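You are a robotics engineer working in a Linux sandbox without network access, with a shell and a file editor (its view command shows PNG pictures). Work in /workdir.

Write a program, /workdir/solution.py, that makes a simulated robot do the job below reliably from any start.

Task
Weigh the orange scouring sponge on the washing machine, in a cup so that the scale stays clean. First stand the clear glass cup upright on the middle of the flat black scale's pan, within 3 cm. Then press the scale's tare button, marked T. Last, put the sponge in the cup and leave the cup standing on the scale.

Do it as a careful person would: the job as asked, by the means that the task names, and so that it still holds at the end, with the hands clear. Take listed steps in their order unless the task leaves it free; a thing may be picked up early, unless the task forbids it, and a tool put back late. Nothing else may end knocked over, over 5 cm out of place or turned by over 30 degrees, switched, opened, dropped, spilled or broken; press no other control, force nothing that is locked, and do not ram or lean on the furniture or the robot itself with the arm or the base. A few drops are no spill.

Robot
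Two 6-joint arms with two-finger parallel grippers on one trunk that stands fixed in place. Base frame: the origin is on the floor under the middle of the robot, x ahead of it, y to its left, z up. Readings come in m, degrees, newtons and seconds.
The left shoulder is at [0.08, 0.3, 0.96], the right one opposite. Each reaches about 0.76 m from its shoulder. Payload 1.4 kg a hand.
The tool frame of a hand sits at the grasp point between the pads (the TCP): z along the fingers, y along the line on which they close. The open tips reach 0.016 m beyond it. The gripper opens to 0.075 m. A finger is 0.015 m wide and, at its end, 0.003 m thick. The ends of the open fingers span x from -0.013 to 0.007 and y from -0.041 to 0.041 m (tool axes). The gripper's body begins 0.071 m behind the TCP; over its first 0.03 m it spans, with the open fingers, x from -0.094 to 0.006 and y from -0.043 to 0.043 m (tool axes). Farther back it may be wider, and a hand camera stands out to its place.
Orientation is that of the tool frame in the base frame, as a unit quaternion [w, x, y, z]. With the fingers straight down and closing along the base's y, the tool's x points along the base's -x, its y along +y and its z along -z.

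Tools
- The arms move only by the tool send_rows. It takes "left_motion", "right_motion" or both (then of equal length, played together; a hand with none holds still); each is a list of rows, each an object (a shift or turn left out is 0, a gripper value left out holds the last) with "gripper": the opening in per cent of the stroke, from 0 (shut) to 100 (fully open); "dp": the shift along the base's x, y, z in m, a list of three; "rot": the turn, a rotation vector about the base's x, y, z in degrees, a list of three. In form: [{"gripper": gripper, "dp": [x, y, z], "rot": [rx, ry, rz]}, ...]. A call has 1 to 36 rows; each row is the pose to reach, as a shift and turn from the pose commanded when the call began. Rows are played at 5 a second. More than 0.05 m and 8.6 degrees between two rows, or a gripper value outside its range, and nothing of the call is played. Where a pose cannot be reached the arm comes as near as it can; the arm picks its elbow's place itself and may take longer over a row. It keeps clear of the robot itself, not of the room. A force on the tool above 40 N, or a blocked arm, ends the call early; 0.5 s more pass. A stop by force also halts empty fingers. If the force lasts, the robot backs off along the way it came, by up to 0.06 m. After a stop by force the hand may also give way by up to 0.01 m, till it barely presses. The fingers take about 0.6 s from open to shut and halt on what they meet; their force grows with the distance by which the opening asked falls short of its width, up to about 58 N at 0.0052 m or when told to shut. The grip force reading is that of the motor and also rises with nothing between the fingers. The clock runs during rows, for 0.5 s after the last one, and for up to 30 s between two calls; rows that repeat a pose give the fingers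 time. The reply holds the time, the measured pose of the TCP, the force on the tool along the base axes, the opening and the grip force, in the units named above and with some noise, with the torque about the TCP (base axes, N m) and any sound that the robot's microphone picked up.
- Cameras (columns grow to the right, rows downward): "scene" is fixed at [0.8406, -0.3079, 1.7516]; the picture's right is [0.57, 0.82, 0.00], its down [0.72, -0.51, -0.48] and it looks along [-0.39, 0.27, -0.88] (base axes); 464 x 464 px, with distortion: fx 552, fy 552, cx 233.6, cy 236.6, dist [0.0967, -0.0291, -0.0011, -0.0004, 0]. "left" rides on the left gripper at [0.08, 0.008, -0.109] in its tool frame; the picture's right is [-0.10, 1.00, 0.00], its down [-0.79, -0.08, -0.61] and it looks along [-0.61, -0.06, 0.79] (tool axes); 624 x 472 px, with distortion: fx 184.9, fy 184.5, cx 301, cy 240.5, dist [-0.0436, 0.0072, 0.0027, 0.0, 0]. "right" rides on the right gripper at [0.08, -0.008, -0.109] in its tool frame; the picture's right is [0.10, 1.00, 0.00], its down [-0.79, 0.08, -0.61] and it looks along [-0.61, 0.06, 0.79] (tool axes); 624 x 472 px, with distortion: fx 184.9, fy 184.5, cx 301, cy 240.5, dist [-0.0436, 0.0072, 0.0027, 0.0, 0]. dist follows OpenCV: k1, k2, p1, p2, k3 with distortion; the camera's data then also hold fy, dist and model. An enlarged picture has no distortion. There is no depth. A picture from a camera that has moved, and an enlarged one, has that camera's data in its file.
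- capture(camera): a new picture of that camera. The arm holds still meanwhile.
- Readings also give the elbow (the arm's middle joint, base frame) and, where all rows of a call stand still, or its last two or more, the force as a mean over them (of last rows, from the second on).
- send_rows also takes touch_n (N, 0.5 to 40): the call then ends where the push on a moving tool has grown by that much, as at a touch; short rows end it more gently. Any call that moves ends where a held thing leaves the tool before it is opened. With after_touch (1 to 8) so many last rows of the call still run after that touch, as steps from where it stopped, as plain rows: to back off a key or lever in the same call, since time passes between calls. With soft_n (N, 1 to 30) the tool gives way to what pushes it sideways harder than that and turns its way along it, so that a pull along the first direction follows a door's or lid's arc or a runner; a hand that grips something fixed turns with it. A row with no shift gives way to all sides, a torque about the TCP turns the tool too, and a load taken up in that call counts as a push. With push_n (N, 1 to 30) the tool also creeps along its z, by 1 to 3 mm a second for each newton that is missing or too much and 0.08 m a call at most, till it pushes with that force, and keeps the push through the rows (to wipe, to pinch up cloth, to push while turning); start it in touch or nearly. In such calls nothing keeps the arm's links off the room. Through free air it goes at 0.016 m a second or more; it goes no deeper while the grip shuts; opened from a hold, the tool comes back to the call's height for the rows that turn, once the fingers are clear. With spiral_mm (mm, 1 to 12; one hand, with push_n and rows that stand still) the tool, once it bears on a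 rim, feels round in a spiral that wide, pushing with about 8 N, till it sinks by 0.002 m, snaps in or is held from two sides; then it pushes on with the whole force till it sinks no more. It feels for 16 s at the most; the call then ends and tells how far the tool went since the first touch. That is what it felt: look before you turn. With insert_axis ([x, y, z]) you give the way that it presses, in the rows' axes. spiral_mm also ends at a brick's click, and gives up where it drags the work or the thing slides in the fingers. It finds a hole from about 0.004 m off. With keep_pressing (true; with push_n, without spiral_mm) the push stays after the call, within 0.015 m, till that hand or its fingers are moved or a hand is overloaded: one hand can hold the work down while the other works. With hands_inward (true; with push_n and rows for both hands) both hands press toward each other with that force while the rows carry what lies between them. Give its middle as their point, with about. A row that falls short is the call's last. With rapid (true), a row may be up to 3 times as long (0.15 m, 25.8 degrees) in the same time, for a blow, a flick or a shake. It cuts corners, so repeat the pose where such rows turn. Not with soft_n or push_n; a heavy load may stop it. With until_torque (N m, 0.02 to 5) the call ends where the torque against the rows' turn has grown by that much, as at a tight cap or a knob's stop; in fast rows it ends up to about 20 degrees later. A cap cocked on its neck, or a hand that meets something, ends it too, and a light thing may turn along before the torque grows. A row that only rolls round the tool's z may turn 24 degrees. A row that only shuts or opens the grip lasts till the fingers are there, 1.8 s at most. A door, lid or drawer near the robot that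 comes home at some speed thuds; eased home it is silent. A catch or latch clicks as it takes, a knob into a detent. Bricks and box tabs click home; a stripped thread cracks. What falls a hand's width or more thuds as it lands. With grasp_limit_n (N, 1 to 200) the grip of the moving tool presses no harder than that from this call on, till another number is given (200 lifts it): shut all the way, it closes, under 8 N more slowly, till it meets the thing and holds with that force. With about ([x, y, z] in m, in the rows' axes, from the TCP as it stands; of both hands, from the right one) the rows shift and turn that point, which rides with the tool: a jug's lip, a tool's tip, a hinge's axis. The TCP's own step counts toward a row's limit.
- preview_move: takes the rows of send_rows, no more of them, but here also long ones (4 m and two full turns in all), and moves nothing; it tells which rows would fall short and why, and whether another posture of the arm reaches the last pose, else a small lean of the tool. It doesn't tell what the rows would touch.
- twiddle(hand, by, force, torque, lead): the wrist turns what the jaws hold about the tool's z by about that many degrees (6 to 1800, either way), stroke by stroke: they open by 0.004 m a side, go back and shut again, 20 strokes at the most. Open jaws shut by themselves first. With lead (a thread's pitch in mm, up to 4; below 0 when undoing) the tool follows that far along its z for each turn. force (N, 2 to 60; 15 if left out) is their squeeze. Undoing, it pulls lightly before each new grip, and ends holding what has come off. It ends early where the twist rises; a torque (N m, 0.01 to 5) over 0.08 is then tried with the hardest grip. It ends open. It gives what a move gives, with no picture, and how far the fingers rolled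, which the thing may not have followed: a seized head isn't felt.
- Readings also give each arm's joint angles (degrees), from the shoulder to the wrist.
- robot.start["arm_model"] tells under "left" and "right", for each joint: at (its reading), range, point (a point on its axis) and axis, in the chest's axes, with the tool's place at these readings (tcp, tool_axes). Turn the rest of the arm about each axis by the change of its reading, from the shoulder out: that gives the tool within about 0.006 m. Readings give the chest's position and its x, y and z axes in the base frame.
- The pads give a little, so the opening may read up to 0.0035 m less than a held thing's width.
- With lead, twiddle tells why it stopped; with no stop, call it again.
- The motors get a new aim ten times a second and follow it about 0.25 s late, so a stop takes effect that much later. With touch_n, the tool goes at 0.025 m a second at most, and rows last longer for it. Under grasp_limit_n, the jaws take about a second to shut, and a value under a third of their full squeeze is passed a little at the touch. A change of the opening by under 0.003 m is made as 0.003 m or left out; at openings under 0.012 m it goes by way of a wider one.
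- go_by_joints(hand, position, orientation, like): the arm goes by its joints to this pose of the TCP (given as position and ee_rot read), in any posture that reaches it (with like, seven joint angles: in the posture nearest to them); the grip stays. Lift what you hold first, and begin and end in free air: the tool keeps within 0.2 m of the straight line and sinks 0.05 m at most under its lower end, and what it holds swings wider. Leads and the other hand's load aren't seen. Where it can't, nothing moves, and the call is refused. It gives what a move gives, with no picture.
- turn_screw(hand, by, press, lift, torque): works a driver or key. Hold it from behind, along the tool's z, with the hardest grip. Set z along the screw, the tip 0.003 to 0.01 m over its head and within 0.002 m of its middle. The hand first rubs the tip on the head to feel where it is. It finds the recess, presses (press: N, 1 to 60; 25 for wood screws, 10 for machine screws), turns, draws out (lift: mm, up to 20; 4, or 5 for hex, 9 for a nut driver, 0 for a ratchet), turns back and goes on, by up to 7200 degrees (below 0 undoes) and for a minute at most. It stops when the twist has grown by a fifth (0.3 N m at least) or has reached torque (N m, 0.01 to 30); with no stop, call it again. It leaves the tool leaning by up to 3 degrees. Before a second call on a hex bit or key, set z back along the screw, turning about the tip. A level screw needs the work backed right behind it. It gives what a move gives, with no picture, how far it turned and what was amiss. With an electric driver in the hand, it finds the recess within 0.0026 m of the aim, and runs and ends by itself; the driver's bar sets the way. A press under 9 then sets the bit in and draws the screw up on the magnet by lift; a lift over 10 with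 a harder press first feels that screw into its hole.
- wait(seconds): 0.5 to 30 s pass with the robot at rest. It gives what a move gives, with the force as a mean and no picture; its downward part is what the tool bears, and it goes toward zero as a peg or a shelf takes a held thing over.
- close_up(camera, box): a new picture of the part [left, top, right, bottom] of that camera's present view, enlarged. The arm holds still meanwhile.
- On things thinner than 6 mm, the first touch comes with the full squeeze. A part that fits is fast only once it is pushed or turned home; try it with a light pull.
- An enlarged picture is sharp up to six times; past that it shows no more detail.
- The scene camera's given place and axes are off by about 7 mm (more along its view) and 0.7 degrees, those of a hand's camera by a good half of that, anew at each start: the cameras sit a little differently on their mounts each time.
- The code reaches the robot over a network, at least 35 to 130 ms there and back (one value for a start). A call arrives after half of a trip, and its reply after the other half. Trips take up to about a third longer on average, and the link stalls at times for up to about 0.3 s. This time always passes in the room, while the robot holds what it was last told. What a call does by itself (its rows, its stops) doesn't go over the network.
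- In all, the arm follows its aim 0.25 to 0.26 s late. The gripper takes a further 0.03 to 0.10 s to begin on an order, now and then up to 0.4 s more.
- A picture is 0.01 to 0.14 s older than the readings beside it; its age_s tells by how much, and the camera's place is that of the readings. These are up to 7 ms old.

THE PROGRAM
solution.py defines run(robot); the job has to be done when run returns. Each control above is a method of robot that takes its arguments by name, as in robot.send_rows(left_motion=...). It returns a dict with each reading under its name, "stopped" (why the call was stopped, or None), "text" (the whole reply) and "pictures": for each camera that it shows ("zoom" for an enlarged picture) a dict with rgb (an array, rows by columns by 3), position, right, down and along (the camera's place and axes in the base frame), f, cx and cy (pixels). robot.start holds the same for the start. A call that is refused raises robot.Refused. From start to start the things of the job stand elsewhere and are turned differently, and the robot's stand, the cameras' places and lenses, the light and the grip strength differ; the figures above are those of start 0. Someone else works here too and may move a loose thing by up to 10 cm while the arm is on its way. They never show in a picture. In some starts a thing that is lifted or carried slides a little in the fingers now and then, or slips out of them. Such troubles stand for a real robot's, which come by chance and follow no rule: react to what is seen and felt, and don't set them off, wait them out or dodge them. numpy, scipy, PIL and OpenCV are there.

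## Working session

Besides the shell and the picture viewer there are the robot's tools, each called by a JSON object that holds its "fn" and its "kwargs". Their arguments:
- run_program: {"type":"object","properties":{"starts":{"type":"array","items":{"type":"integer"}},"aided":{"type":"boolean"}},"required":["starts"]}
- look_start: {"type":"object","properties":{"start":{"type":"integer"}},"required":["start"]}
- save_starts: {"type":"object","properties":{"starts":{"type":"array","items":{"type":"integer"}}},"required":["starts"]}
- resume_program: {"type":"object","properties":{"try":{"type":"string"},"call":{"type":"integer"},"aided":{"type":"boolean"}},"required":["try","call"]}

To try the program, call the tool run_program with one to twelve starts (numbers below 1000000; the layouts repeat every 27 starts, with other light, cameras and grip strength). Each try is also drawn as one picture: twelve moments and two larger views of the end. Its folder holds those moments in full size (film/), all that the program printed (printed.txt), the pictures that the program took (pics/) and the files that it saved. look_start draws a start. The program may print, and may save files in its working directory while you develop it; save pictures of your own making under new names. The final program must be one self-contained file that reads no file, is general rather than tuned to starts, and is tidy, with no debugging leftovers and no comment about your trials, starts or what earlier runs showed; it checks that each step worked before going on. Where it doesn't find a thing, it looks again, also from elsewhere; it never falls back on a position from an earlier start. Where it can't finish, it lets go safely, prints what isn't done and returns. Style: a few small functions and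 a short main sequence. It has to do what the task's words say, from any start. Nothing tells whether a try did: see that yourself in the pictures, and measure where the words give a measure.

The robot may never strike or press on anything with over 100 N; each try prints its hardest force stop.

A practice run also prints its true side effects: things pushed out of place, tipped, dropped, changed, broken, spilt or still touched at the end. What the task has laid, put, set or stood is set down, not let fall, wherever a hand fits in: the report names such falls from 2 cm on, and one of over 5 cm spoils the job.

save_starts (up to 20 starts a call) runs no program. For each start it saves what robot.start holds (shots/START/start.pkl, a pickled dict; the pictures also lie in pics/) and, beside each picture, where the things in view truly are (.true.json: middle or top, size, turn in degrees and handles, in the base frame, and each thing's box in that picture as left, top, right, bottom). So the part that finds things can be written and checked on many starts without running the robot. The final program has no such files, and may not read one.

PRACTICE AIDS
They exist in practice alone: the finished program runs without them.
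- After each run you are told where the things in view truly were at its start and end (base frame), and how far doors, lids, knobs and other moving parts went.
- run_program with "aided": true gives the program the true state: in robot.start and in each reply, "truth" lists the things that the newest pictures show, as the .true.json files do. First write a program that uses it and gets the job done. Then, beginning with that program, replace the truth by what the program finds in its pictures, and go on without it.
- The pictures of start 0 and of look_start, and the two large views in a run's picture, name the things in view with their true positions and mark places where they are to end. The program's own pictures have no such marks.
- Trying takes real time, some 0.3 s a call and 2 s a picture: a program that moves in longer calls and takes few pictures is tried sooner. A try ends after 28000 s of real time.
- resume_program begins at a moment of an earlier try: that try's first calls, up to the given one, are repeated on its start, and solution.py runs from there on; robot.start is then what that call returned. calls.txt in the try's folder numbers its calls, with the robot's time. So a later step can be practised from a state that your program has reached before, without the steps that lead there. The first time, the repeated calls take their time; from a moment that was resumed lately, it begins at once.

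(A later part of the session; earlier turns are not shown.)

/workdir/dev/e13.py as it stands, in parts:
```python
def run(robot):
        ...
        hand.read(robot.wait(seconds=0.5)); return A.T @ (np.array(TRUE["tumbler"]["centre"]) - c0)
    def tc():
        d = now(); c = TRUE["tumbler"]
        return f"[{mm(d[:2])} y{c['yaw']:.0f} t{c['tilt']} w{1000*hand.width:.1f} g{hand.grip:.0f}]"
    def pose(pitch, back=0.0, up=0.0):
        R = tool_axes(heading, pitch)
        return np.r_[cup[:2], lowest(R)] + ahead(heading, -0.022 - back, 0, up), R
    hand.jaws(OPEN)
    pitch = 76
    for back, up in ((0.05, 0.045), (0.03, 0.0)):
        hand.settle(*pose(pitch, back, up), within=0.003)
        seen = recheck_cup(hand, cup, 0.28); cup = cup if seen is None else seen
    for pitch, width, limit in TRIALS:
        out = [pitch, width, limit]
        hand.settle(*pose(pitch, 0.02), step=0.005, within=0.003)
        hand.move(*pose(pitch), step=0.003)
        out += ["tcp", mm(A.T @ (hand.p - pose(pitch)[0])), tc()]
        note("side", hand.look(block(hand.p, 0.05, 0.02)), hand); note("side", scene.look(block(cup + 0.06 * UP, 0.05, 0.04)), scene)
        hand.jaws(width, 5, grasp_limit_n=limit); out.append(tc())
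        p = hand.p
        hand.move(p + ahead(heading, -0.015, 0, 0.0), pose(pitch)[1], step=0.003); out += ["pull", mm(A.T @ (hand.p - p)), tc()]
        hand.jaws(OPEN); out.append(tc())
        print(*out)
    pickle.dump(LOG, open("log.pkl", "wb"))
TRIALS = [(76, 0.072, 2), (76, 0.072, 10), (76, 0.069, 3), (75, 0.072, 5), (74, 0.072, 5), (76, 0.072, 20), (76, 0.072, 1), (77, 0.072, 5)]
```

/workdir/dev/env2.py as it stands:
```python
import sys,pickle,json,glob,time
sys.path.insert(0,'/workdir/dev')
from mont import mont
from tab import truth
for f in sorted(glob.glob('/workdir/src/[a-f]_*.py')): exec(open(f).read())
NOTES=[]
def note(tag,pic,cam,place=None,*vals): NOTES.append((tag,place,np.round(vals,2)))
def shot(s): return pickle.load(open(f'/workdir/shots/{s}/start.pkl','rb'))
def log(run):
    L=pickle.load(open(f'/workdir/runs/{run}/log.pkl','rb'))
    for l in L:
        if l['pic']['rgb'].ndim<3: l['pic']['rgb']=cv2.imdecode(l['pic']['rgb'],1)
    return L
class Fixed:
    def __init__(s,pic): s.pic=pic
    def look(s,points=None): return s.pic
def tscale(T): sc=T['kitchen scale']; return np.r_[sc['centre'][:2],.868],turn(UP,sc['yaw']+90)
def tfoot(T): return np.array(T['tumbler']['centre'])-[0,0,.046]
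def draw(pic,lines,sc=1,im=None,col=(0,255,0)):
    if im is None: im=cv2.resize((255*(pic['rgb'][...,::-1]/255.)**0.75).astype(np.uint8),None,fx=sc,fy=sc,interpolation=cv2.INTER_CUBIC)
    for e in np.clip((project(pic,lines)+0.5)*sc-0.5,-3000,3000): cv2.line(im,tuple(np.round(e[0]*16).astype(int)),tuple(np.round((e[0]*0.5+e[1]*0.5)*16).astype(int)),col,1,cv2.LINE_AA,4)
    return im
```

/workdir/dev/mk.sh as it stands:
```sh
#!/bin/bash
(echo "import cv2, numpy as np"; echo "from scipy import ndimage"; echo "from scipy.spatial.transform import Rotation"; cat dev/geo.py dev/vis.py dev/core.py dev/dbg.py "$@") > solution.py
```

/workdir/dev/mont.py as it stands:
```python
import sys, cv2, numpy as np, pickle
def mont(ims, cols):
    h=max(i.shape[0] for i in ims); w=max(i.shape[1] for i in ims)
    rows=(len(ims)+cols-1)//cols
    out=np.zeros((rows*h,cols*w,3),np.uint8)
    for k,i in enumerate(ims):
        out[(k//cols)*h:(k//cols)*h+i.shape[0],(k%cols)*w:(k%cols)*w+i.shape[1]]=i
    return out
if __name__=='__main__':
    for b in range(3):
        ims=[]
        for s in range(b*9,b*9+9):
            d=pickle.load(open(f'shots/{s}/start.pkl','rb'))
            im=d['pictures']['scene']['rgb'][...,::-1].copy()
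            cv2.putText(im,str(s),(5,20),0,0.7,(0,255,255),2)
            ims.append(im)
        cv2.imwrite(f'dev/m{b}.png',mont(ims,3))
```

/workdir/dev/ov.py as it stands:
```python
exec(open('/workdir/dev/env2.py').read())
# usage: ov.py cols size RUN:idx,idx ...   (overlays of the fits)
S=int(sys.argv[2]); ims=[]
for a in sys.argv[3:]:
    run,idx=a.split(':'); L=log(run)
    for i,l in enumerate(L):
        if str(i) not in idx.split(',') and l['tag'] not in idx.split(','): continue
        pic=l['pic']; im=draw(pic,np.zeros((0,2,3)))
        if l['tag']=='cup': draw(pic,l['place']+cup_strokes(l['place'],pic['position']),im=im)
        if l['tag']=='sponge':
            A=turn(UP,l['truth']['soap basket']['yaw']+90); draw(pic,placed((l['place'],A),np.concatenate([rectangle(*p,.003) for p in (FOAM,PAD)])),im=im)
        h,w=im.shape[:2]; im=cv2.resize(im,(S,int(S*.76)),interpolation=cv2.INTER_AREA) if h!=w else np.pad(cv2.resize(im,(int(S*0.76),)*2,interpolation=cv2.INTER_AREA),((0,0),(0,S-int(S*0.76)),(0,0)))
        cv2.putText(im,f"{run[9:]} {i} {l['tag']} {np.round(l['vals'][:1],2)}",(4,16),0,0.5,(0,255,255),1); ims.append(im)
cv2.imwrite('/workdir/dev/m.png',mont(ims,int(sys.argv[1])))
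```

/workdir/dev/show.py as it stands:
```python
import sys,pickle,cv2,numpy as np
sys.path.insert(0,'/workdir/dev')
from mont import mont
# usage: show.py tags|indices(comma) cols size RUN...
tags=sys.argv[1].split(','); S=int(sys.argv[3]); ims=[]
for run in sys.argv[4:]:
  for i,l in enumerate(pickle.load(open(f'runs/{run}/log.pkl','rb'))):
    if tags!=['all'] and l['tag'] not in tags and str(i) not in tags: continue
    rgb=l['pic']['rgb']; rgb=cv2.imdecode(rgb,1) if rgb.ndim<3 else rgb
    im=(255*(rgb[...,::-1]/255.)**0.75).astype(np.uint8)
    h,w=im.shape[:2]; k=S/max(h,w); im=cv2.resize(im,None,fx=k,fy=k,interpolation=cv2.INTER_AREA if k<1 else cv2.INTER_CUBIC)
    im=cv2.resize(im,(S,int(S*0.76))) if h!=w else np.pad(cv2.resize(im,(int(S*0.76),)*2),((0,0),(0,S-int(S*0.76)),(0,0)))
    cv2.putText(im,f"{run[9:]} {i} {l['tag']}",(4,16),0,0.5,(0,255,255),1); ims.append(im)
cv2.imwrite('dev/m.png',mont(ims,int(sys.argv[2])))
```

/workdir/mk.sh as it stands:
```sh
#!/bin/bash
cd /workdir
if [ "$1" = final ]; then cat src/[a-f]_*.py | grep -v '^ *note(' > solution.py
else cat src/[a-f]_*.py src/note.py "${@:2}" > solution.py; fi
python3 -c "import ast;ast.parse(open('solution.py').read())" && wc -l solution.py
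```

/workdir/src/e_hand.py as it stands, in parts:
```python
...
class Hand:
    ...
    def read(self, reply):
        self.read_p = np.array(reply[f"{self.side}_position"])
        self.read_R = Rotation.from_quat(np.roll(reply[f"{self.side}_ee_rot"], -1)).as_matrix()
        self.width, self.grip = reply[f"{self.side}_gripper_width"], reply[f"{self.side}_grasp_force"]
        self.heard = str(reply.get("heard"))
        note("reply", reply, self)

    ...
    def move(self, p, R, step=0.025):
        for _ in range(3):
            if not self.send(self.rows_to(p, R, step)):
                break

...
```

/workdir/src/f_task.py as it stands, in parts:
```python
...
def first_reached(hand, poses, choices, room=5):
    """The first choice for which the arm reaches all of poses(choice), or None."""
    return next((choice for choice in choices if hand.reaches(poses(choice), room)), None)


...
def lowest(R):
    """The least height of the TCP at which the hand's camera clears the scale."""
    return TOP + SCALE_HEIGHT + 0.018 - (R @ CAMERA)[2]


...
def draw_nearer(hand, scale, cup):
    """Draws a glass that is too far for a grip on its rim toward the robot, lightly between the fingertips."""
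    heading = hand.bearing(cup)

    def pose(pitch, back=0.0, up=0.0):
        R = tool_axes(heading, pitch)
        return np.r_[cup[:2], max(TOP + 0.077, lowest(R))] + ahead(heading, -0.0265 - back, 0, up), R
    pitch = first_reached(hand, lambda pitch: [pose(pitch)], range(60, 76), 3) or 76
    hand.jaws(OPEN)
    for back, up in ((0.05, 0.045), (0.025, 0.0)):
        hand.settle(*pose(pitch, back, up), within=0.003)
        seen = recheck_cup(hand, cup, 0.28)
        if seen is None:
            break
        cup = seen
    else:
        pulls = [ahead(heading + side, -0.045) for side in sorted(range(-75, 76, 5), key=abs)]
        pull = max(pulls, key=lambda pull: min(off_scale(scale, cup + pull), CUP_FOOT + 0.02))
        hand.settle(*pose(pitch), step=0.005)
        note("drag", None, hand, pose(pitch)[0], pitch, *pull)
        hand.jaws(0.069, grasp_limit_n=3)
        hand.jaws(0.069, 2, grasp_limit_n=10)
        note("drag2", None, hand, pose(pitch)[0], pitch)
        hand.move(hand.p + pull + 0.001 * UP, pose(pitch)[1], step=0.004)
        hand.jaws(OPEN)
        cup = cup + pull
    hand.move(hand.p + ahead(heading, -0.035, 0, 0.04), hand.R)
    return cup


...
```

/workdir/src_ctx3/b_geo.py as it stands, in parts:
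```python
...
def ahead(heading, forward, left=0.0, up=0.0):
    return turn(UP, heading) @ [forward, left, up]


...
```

```bash
cd /workdir && python3 dev/show.py 9,10,15,16 4 400 023_start18 023_start26; head -9 runs/023_start26/notes.txt;  head -9 runs/023_start18/notes.txt
```

```text
scale S 0.48 0.73 at 583,-132,868
mount H 0.96 -1.63 -5.18 -0.63
locate H 0.78 6.68 4.36 4.02 2.75 -1.92 -2.03
cups S 0.73 0.3 0.3
cup S 0.62 at 782,-38,860 err 2,2,10 tilt 0
locate H 0.47 -0.92 2.24 15.9 0.28 -0.83 1.41
cup H 0.61 at 771,-38,847 err -9,2,-3 tilt 0
cup H 0.5 at 763,-51,853 err -17,-11,3 tilt 0
cup H 0.47 at 769,-50,851 err -11,-10,1 tilt 0
scale S 0.56 0.81 at 594,-137,868
mount H 0.99 -5.89 4.71 3.26
locate H 0.78 -3.41 0.25 -7.62 -0.45 3.49 0.91
cups S 0.55 0.33 0.33
cup S 0.68 at 799,-46,841 err 6,1,-9 tilt 0
locate H 0.55 -0.13 0.82 0.71 -0.96 -0.32 -0.14
cup H 0.62 at 806,-46,848 err 13,1,-2 tilt 0
cup H 0.55 at 807,-52,847 err 14,-5,-3 tilt 0
cup H 0.48 at 813,-49,853 err 20,-2,3 tilt 0
```

View /workdir/dev/m.png

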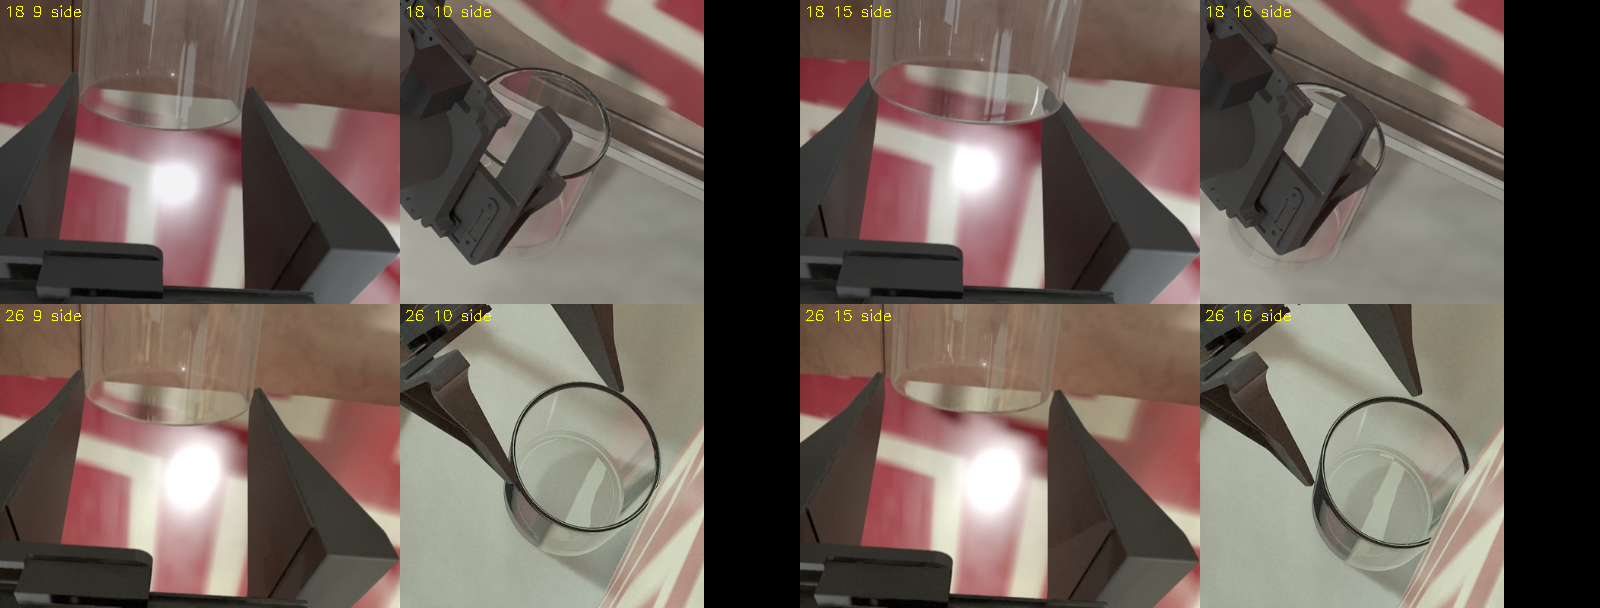

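```bash
cd /workdir && python3 - <<'EOF'
p='dev/e13.py'; s=open(p).read()
s=s.replace("lowest(R)] + ahead(heading, -0.022 - back","lowest(R) - 0.006] + ahead(heading, -0.025 - back")
s=s.replace("pitch = 76\n","pitch = first_reached(hand, lambda pitch: [pose(pitch)], range(60, 76), 3) or 76\n")
s=s.replace("for pitch, width, limit in TRIALS:","for width, limit in TRIALS:")
s=s.replace("hand.move(p + ahead(heading, -0.015, 0, 0.0)","hand.move(p + ahead(heading, -0.012, 0, 0.003)")
s=s[:s.index("TRIALS = [")]+"TRIALS = [(0.071, 3), (0.071, 3), (0.071, 8), (0.071, 3)]\n"
open(p,'w').write(s)
EOF
bash mk.sh dbg dev/e13.py
```

```text
922 solution.py
```

{"fn": "run_program", "kwargs": {"starts": [26,21,17], "aided": true}}

```text
start 26: the program ran to its end; ended at 102 s after 79 calls; force stops 0; side effects: scale is still touched; picture: runs/024_start26/film.png
truly, at the start (base frame, m): tumbler middle [0.78, -0.04, 0.896], turned 105.0 degrees; kitchen scale pan top [0.6, -0.147, 0.868], turned -135.0 degrees; kitchen scale tare button middle [0.487, -0.112, 0.869], slid to -0.0 (shut 0.0, open 0.002); scouring sponge middle [0.5, -0.255, 0.884]; tumbler top [0.78, -0.04, 0.862], turned 105.0 degrees; hand soap bottle middle [0.461, -0.359, 0.922], turned -135.0 degrees; soap basket middle [0.5, -0.257, 0.88], turned -123.0 degrees; hand soap pump middle [0.448, -0.372, 1.025], slid to -0.0 (shut 0.0, open 0.013); washing powder box middle [0.527, -0.416, 0.956], turned -135.0 degrees; kitchen scale middle [0.587, -0.134, 0.859], turned -135.0 degrees; washing machine programme dial middle [0.463, -0.031, 0.768], turned to 0.0 degrees (shut 0.0, open 300.0); rag box middle [0.693, -0.46, 0.951], turned -135.0 degrees; detergent drawer middle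 [0.644, 0.068, 0.767], slid to -0.0 (shut 0.0, open 0.13)
truly, at the end (base frame, m): tumbler middle [0.787, -0.047, 0.896], turned 107.0 degrees; kitchen scale pan top [0.6, -0.147, 0.868], turned -135.0 degrees; kitchen scale tare button middle [0.487, -0.112, 0.869], slid to -0.0 (shut 0.0, open 0.002); scouring sponge middle [0.5, -0.255, 0.884]; tumbler top [0.787, -0.047, 0.862], turned 107.0 degrees; kitchen scale middle [0.587, -0.134, 0.859], turned -135.0 degrees; detergent drawer middle [0.644, 0.068, 0.767], slid to -0.0 (shut 0.0, open 0.13); soap basket middle [0.5, -0.257, 0.88], turned -123.0 degrees; washing machine programme dial middle [0.463, -0.031, 0.768], turned to 0.0 degrees (shut 0.0, open 300.0); rag box middle [0.693, -0.46, 0.951], turned -135.0 degrees; hand soap bottle middle [0.461, -0.359, 0.922], turned -135.0 degrees; washing powder box middle [0.527, -0.416, 0.956], turned -135.0 degrees; hand soap pump middle [0.448, -0.372, 1.025], slid to -0.0 (shut 0.0, open 0.013)
truly, parts that move: kitchen scale tare button slides from 0 (shut) to 2 (open) mm: -0 at the start, -0 to -0 on the way, -0 at the end; hand soap pump slides from 0 (shut) to 13 (open) mm: -0 at the start, -0 to -0 on the way, -0 at the end; washing machine programme dial turns from 0 (shut) to 300 (open) degrees: 0 at the start, 0 to 0 on the way, 0 at the end; detergent drawer slides from 0 (shut) to 130 (open) mm: -0 at the start, -0 to -0 on the way, -0 at the end
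69 0.071 3 tcp -2,9,6 [2,-4 y105 t0 w75.0 g0] [2,-5 y105 t0 w72.0 g0] pull -13,-1,-2 [2,-5 y105 t0 w72.0 g0] [2,-5 y105 t0 w75.0 g0]
69 0.071 3 tcp -1,8,7 [2,-5 y105 t0 w75.0 g0] [2,-5 y105 t0 w72.0 g0] pull -13,-3,-3 [2,-5 y105 t0 w72.0 g0] [2,-5 y105 t0 w75.0 g0]
69 0.071 8 tcp -2,7,7 [2,-6 y105 t0 w75.0 g0] [3,-7 y106 t0 w70.9 g0] pull -14,-1,-3 [4,-8 y106 t0 w70.9 g0] [4,-8 y106 t0 w75.0 g0]
69 0.071 3 tcp -1,5,7 [4,-8 y106 t0 w75.0 g0] [4,-9 y107 t0 w72.0 g0] pull -12,-2,-2 [4,-9 y107 t0 w72.0 g0] [4,-9 y107 t0 w75.0 g0]

start 21: the program ran to its end; ended at 110 s after 87 calls; force stops 0; side effects: scale is still touched; tumbler is still touched; picture: runs/024_start21/film.png
truly, at the start (base frame, m): tumbler middle [0.725, 0.088, 0.896], turned 62.0 degrees; kitchen scale pan top [0.635, -0.112, 0.868], turned -135.0 degrees; kitchen scale tare button middle [0.523, -0.077, 0.869], slid to -0.0 (shut 0.0, open 0.002); scouring sponge middle [0.535, -0.22, 0.884]; tumbler top [0.725, 0.088, 0.862], turned 62.0 degrees; washing machine start button middle [0.324, -0.175, 0.776], slid to -0.0 (shut 0.0, open 0.004); hand soap bottle middle [0.496, -0.324, 0.922], turned -135.0 degrees; hand soap pump middle [0.484, -0.337, 1.025], slid to -0.0 (shut 0.0, open 0.013); soap basket middle [0.535, -0.221, 0.88], turned -123.0 degrees; washing powder box middle [0.562, -0.381, 0.956], turned -135.0 degrees; washing machine programme dial middle [0.498, 0.004, 0.768], turned to 0.0 degrees (shut 0.0, open 300.0); detergent drawer middle [0.679, 0.103, 0.767], slid to -0.0 (shut 0.0, open 0.13); kitchen scale middle [0.622, -0.099, 0.859], turned -135.0 degrees; rag box middle [0.728, -0.424, 0.951], turned -135.0 degrees
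truly, at the end (base frame, m): tumbler middle [0.717, 0.085, 0.896], turned 66.0 degrees; kitchen scale pan top [0.635, -0.112, 0.868], turned -135.0 degrees; kitchen scale tare button middle [0.523, -0.077, 0.869], slid to -0.0 (shut 0.0, open 0.002); scouring sponge middle [0.535, -0.22, 0.884]; tumbler top [0.717, 0.085, 0.862], turned 66.0 degrees; detergent drawer middle [0.679, 0.103, 0.767], slid to -0.0 (shut 0.0, open 0.13); kitchen scale middle [0.622, -0.099, 0.859], turned -135.0 degrees; washing machine programme dial middle [0.498, 0.004, 0.768], turned to 0.0 degrees (shut 0.0, open 300.0); soap basket middle [0.535, -0.221, 0.88], turned -123.0 degrees; hand soap bottle middle [0.496, -0.324, 0.922], turned -135.0 degrees
truly, parts that move: kitchen scale tare button slides from 0 (shut) to 2 (open) mm: -0 at the start, -0 to -0 on the way, -0 at the end; washing machine start button slides from 0 (shut) to 4 (open) mm: -0 at the start, -0 to -0 on the way, -0 at the end; hand soap pump slides from 0 (shut) to 13 (open) mm: -0 at the start, -0 to -0 on the way, -0 at the end; washing machine programme dial turns from 0 (shut) to 300 (open) degrees: 0 at the start, 0 to 0 on the way, 0 at the end; detergent drawer slides from 0 (shut) to 130 (open) mm: -0 at the start, -0 to -0 on the way, -0 at the end
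76 0.071 3 tcp -2,1,4 [4,2 y65 t0 w74.9 g0] [4,2 y65 t1 w74.9 g6] pull -12,0,-1 [-8,2 y66 t0 w74.5 g6] [-8,2 y66 t0 w74.9 g0]
76 0.071 3 tcp 0,1,5 [6,2 y66 t0 w74.9 g0] [5,1 y66 t0 w74.5 g7] pull -12,1,0 [-7,2 y66 t0 w74.5 g6] [-7,2 y66 t0 w74.9 g0]
76 0.071 8 tcp -1,0,6 [5,1 y66 t0 w74.9 g0] [5,1 y66 t0 w74.5 g7] pull -12,1,0 [-7,2 y66 t0 w74.5 g7] [-7,2 y66 t0 w74.9 g0]
76 0.071 3 tcp -2,0,3 [5,2 y66 t0 w74.9 g0] [4,1 y66 t0 w74.5 g7] pull -12,0,1 [-8,1 y66 t1 w74.5 g7] [-8,1 y66 t0 w74.9 g0]

start 17: the program ran to its end; ended at 102 s after 78 calls; force stops 0; side effects: scale is still touched; picture: runs/024_start17/film.png
truly, at the start (base frame, m): tumbler middle [0.759, 0.02, 0.896], turned -12.0 degrees; kitchen scale pan top [0.6, -0.147, 0.868], turned -135.0 degrees; kitchen scale tare button middle [0.487, -0.112, 0.869], slid to -0.0 (shut 0.0, open 0.002); scouring sponge middle [0.5, -0.255, 0.884]; tumbler top [0.759, 0.02, 0.862], turned -12.0 degrees; hand soap bottle middle [0.461, -0.359, 0.922], turned -135.0 degrees; soap basket middle [0.5, -0.257, 0.88], turned -123.0 degrees; hand soap pump middle [0.448, -0.372, 1.025], slid to -0.0 (shut 0.0, open 0.013); washing powder box middle [0.527, -0.416, 0.956], turned -135.0 degrees; kitchen scale middle [0.587, -0.134, 0.859], turned -135.0 degrees; washing machine programme dial middle [0.463, -0.031, 0.768], turned to 0.0 degrees (shut 0.0, open 300.0); rag box middle [0.693, -0.46, 0.951], turned -135.0 degrees; detergent drawer middle [0.644, 0.068, 0.767], slid to -0.0 (shut 0.0, open 0.13)
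truly, at the end (base frame, m): tumbler middle [0.769, 0.019, 0.896], turned -19.0 degrees; kitchen scale pan top [0.6, -0.147, 0.868], turned -135.0 degrees; kitchen scale tare button middle [0.487, -0.112, 0.869], slid to -0.0 (shut 0.0, open 0.002); scouring sponge middle [0.5, -0.255, 0.884]; tumbler top [0.769, 0.019, 0.862], turned -19.0 degrees; detergent drawer middle [0.644, 0.068, 0.767], slid to -0.0 (shut 0.0, open 0.13); kitchen scale middle [0.587, -0.134, 0.859], turned -135.0 degrees; washing machine programme dial middle [0.463, -0.031, 0.768], turned to 0.0 degrees (shut 0.0, open 300.0); soap basket middle [0.5, -0.257, 0.88], turned -123.0 degrees; hand soap bottle middle [0.461, -0.359, 0.922], turned -135.0 degrees
truly, parts that move: kitchen scale tare button slides from 0 (shut) to 2 (open) mm: -0 at the start, -0 to -0 on the way, -0 at the end; hand soap pump slides from 0 (shut) to 13 (open) mm: -0 at the start, -0 to -0 on the way, -0 at the end; washing machine programme dial turns from 0 (shut) to 300 (open) degrees: 0 at the start, 0 to 0 on the way, 0 at the end; detergent drawer slides from 0 (shut) to 130 (open) mm: -0 at the start, -0 to -0 on the way, -0 at the end
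73 0.071 3 tcp -1,-1,6 [7,-4 y-18 t0 w75.0 g0] [7,-6 y-17 t0 w72.0 g0] pull -12,0,1 [7,-6 y-17 t0 w72.0 g0] [7,-6 y-17 t0 w75.0 g0]
73 0.071 3 tcp 0,0,7 [7,-6 y-17 t0 w75.0 g0] [8,-6 y-19 t0 w71.0 g1] pull -13,0,-1 [9,-5 y-19 t0 w71.0 g0] [9,-5 y-19 t0 w75.0 g0]
73 0.071 8 tcp 0,0,7 [9,-5 y-19 t0 w75.0 g0] [9,-5 y-19 t0 w72.0 g0] pull -13,1,-1 [9,-5 y-19 t0 w72.0 g0] [9,-5 y-19 t0 w75.0 g0]
73 0.071 3 tcp -1,0,6 [9,-5 y-19 t0 w75.0 g0] [9,-5 y-19 t0 w71.0 g0] pull -12,0,-1 [9,-5 y-19 t0 w71.0 g0] [9,-5 y-19 t0 w75.0 g0]
```

```bash
cd /workdir && python3 dev/ov.py 4 400 024_start17:7,8,9,10 024_start26:7,8,9,10 024_start21:7,8,9,10; for s in 17 26 21; do head -9 runs/024_start$s/notes.txt; done; sed -n 6,12p runs/024_start17/trace.txt | cut -c1-130
```

```text
scale S 0.54 0.8 at 594,-133,868
mount H 0.99 5.04 3.63 -1.67
locate H 0.86 -3.83 0.06 0.08 -0.46 -0.97 2.67
cups S 0.55 0.5 0.33
cup S 0.7 at 765,20,850 err 6,0,0 tilt 0
locate H 0.41 -1.44 0.44 2.03 -0.7 -0.86 -0.76
cup H 0.67 at 767,18,857 err 8,-2,7 tilt 0
cup H 0.36 at 762,13,861 err 3,-7,11 tilt 0
cup H 0.45 at 765,16,858 err 6,-4,8 tilt 0
scale S 0.48 0.73 at 583,-132,868
mount H 0.92 -1.65 -5.15 -0.4
locate H 0.78 6.68 4.11 3.88 2.81 -1.87 -2.05
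cups S 0.73 0.3 0.3
cup S 0.62 at 782,-38,860 err 2,2,10 tilt 0
locate H 0.46 -0.3 1.23 9.84 0.04 -0.43 1.24
cup H 0.63 at 771,-36,854 err -9,4,4 tilt 0
cup H 0.4 at 771,-46,858 err -9,-6,8 tilt 0
cup H 0.45 at 777,-45,859 err -3,-5,9 tilt 0
scale S 0.62 0.83 at 623,-100,868
mount H 0.98 -0.25 -4.61 -0.0
locate H 0.78 2.04 1.06 -3.89 1.2 1.05 -0.3
cups S 0.33 0.33 0.32
cup S 0.24 at 552,193,853 err -173,105,3 tilt 0
cup S 0.24 at 550,194,858 err -175,106,8 tilt 0
cup S 0.31 at 444,30,854 err -281,-58,4 tilt 0
cup S 0.31 at 443,30,853 err -282,-58,3 tilt 0
cup S 0.26 at 638,71,863 err -87,-17,13 tilt 0
7 t19.8 p 699,-12,973 p-aim 0,1,-1 load 0 dq [-0.   0.3 -0.3  0.   0.3  0.2] q [24. 53. 46.  8.  3. -2.] J [23.7, 52.8, 0.0, 59.3,
8 t21.6 p 719,-5,939 p-aim 1,1,10 load 0 dq [ 0.  -0.5 -0.5  0.   0.2  0. ] q [24. 61. 39.  5.  3. -2.] J [23.6, 60.7, 0.0, 53.0, 
8 t23.0 p 719,-6,936 p-aim 2,1,14 load -50 dq [-0.  -0.6 -0.8 -0.1  0.1  0.1] q [24. 61. 39.  6.  3. -2.] J [23.6, 60.8, 0.0, 53.1
8 t24.3 p 718,-6,937 p-aim 2,1,14 load -50 dq [ 0.1 -0.8 -0.3 -0.6 -0.2  0.1] q [24. 61. 40.  5.  3. -2.] J [23.6, 60.6, 0.0, 53.5
8 t25.8 p 718,-6,936 p-aim 2,2,14 load -50 dq [-0.  -0.7 -0.4 -0.5  0.3  0.1] q [24. 61. 40.  5.  3. -2.] J [23.6, 60.7, 0.0, 53.3
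9 t27.9 p 726,-1,935 p-aim 2,1,13 load -50 dq [-0.  -0.5 -1.3  0.9  0.1  0.1] q [24. 64. 32. 10.  3. -2.] J [23.7, 64.5, 0.0, 45.7
9 t29.4 p 726,-2,935 p-aim 2,0,12 load -50 dq [-0.  -0.5 -0.9  0.5  0.   0.1] q [24. 64. 32. 10.  3. -2.] J [23.7, 64.4, 0.0, 46.0
```

View /workdir/dev/m.png

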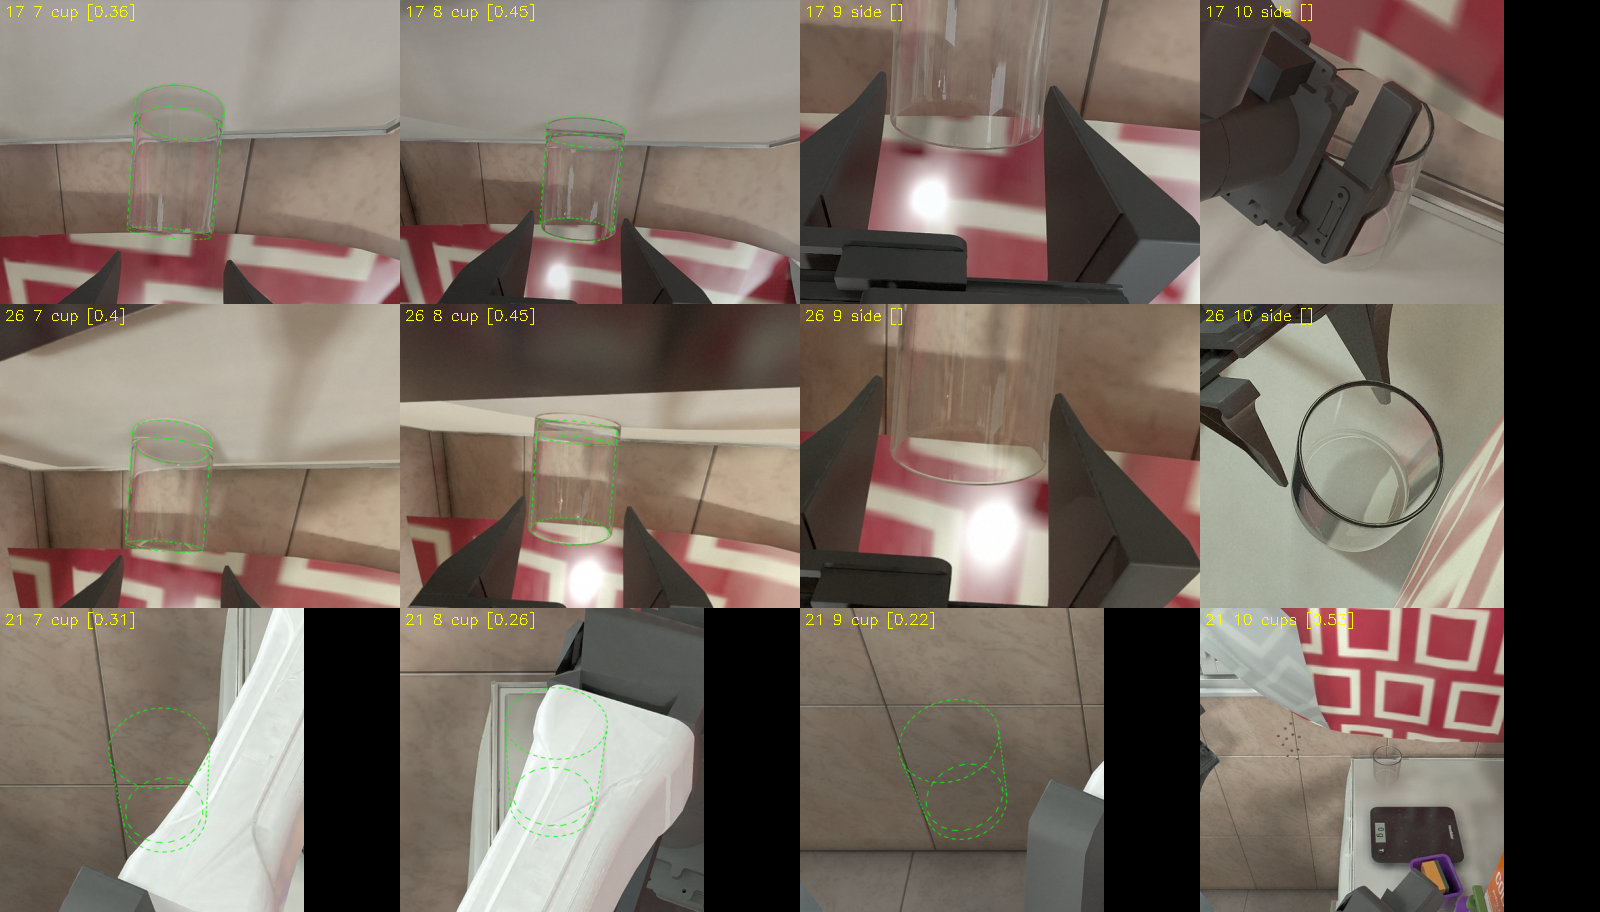

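```bash
cd /workdir; python3 dev/show.py sentry,sdown,side,slift,held,into,fill,poke 4 400 021_start1
```

```text
(no output)
```

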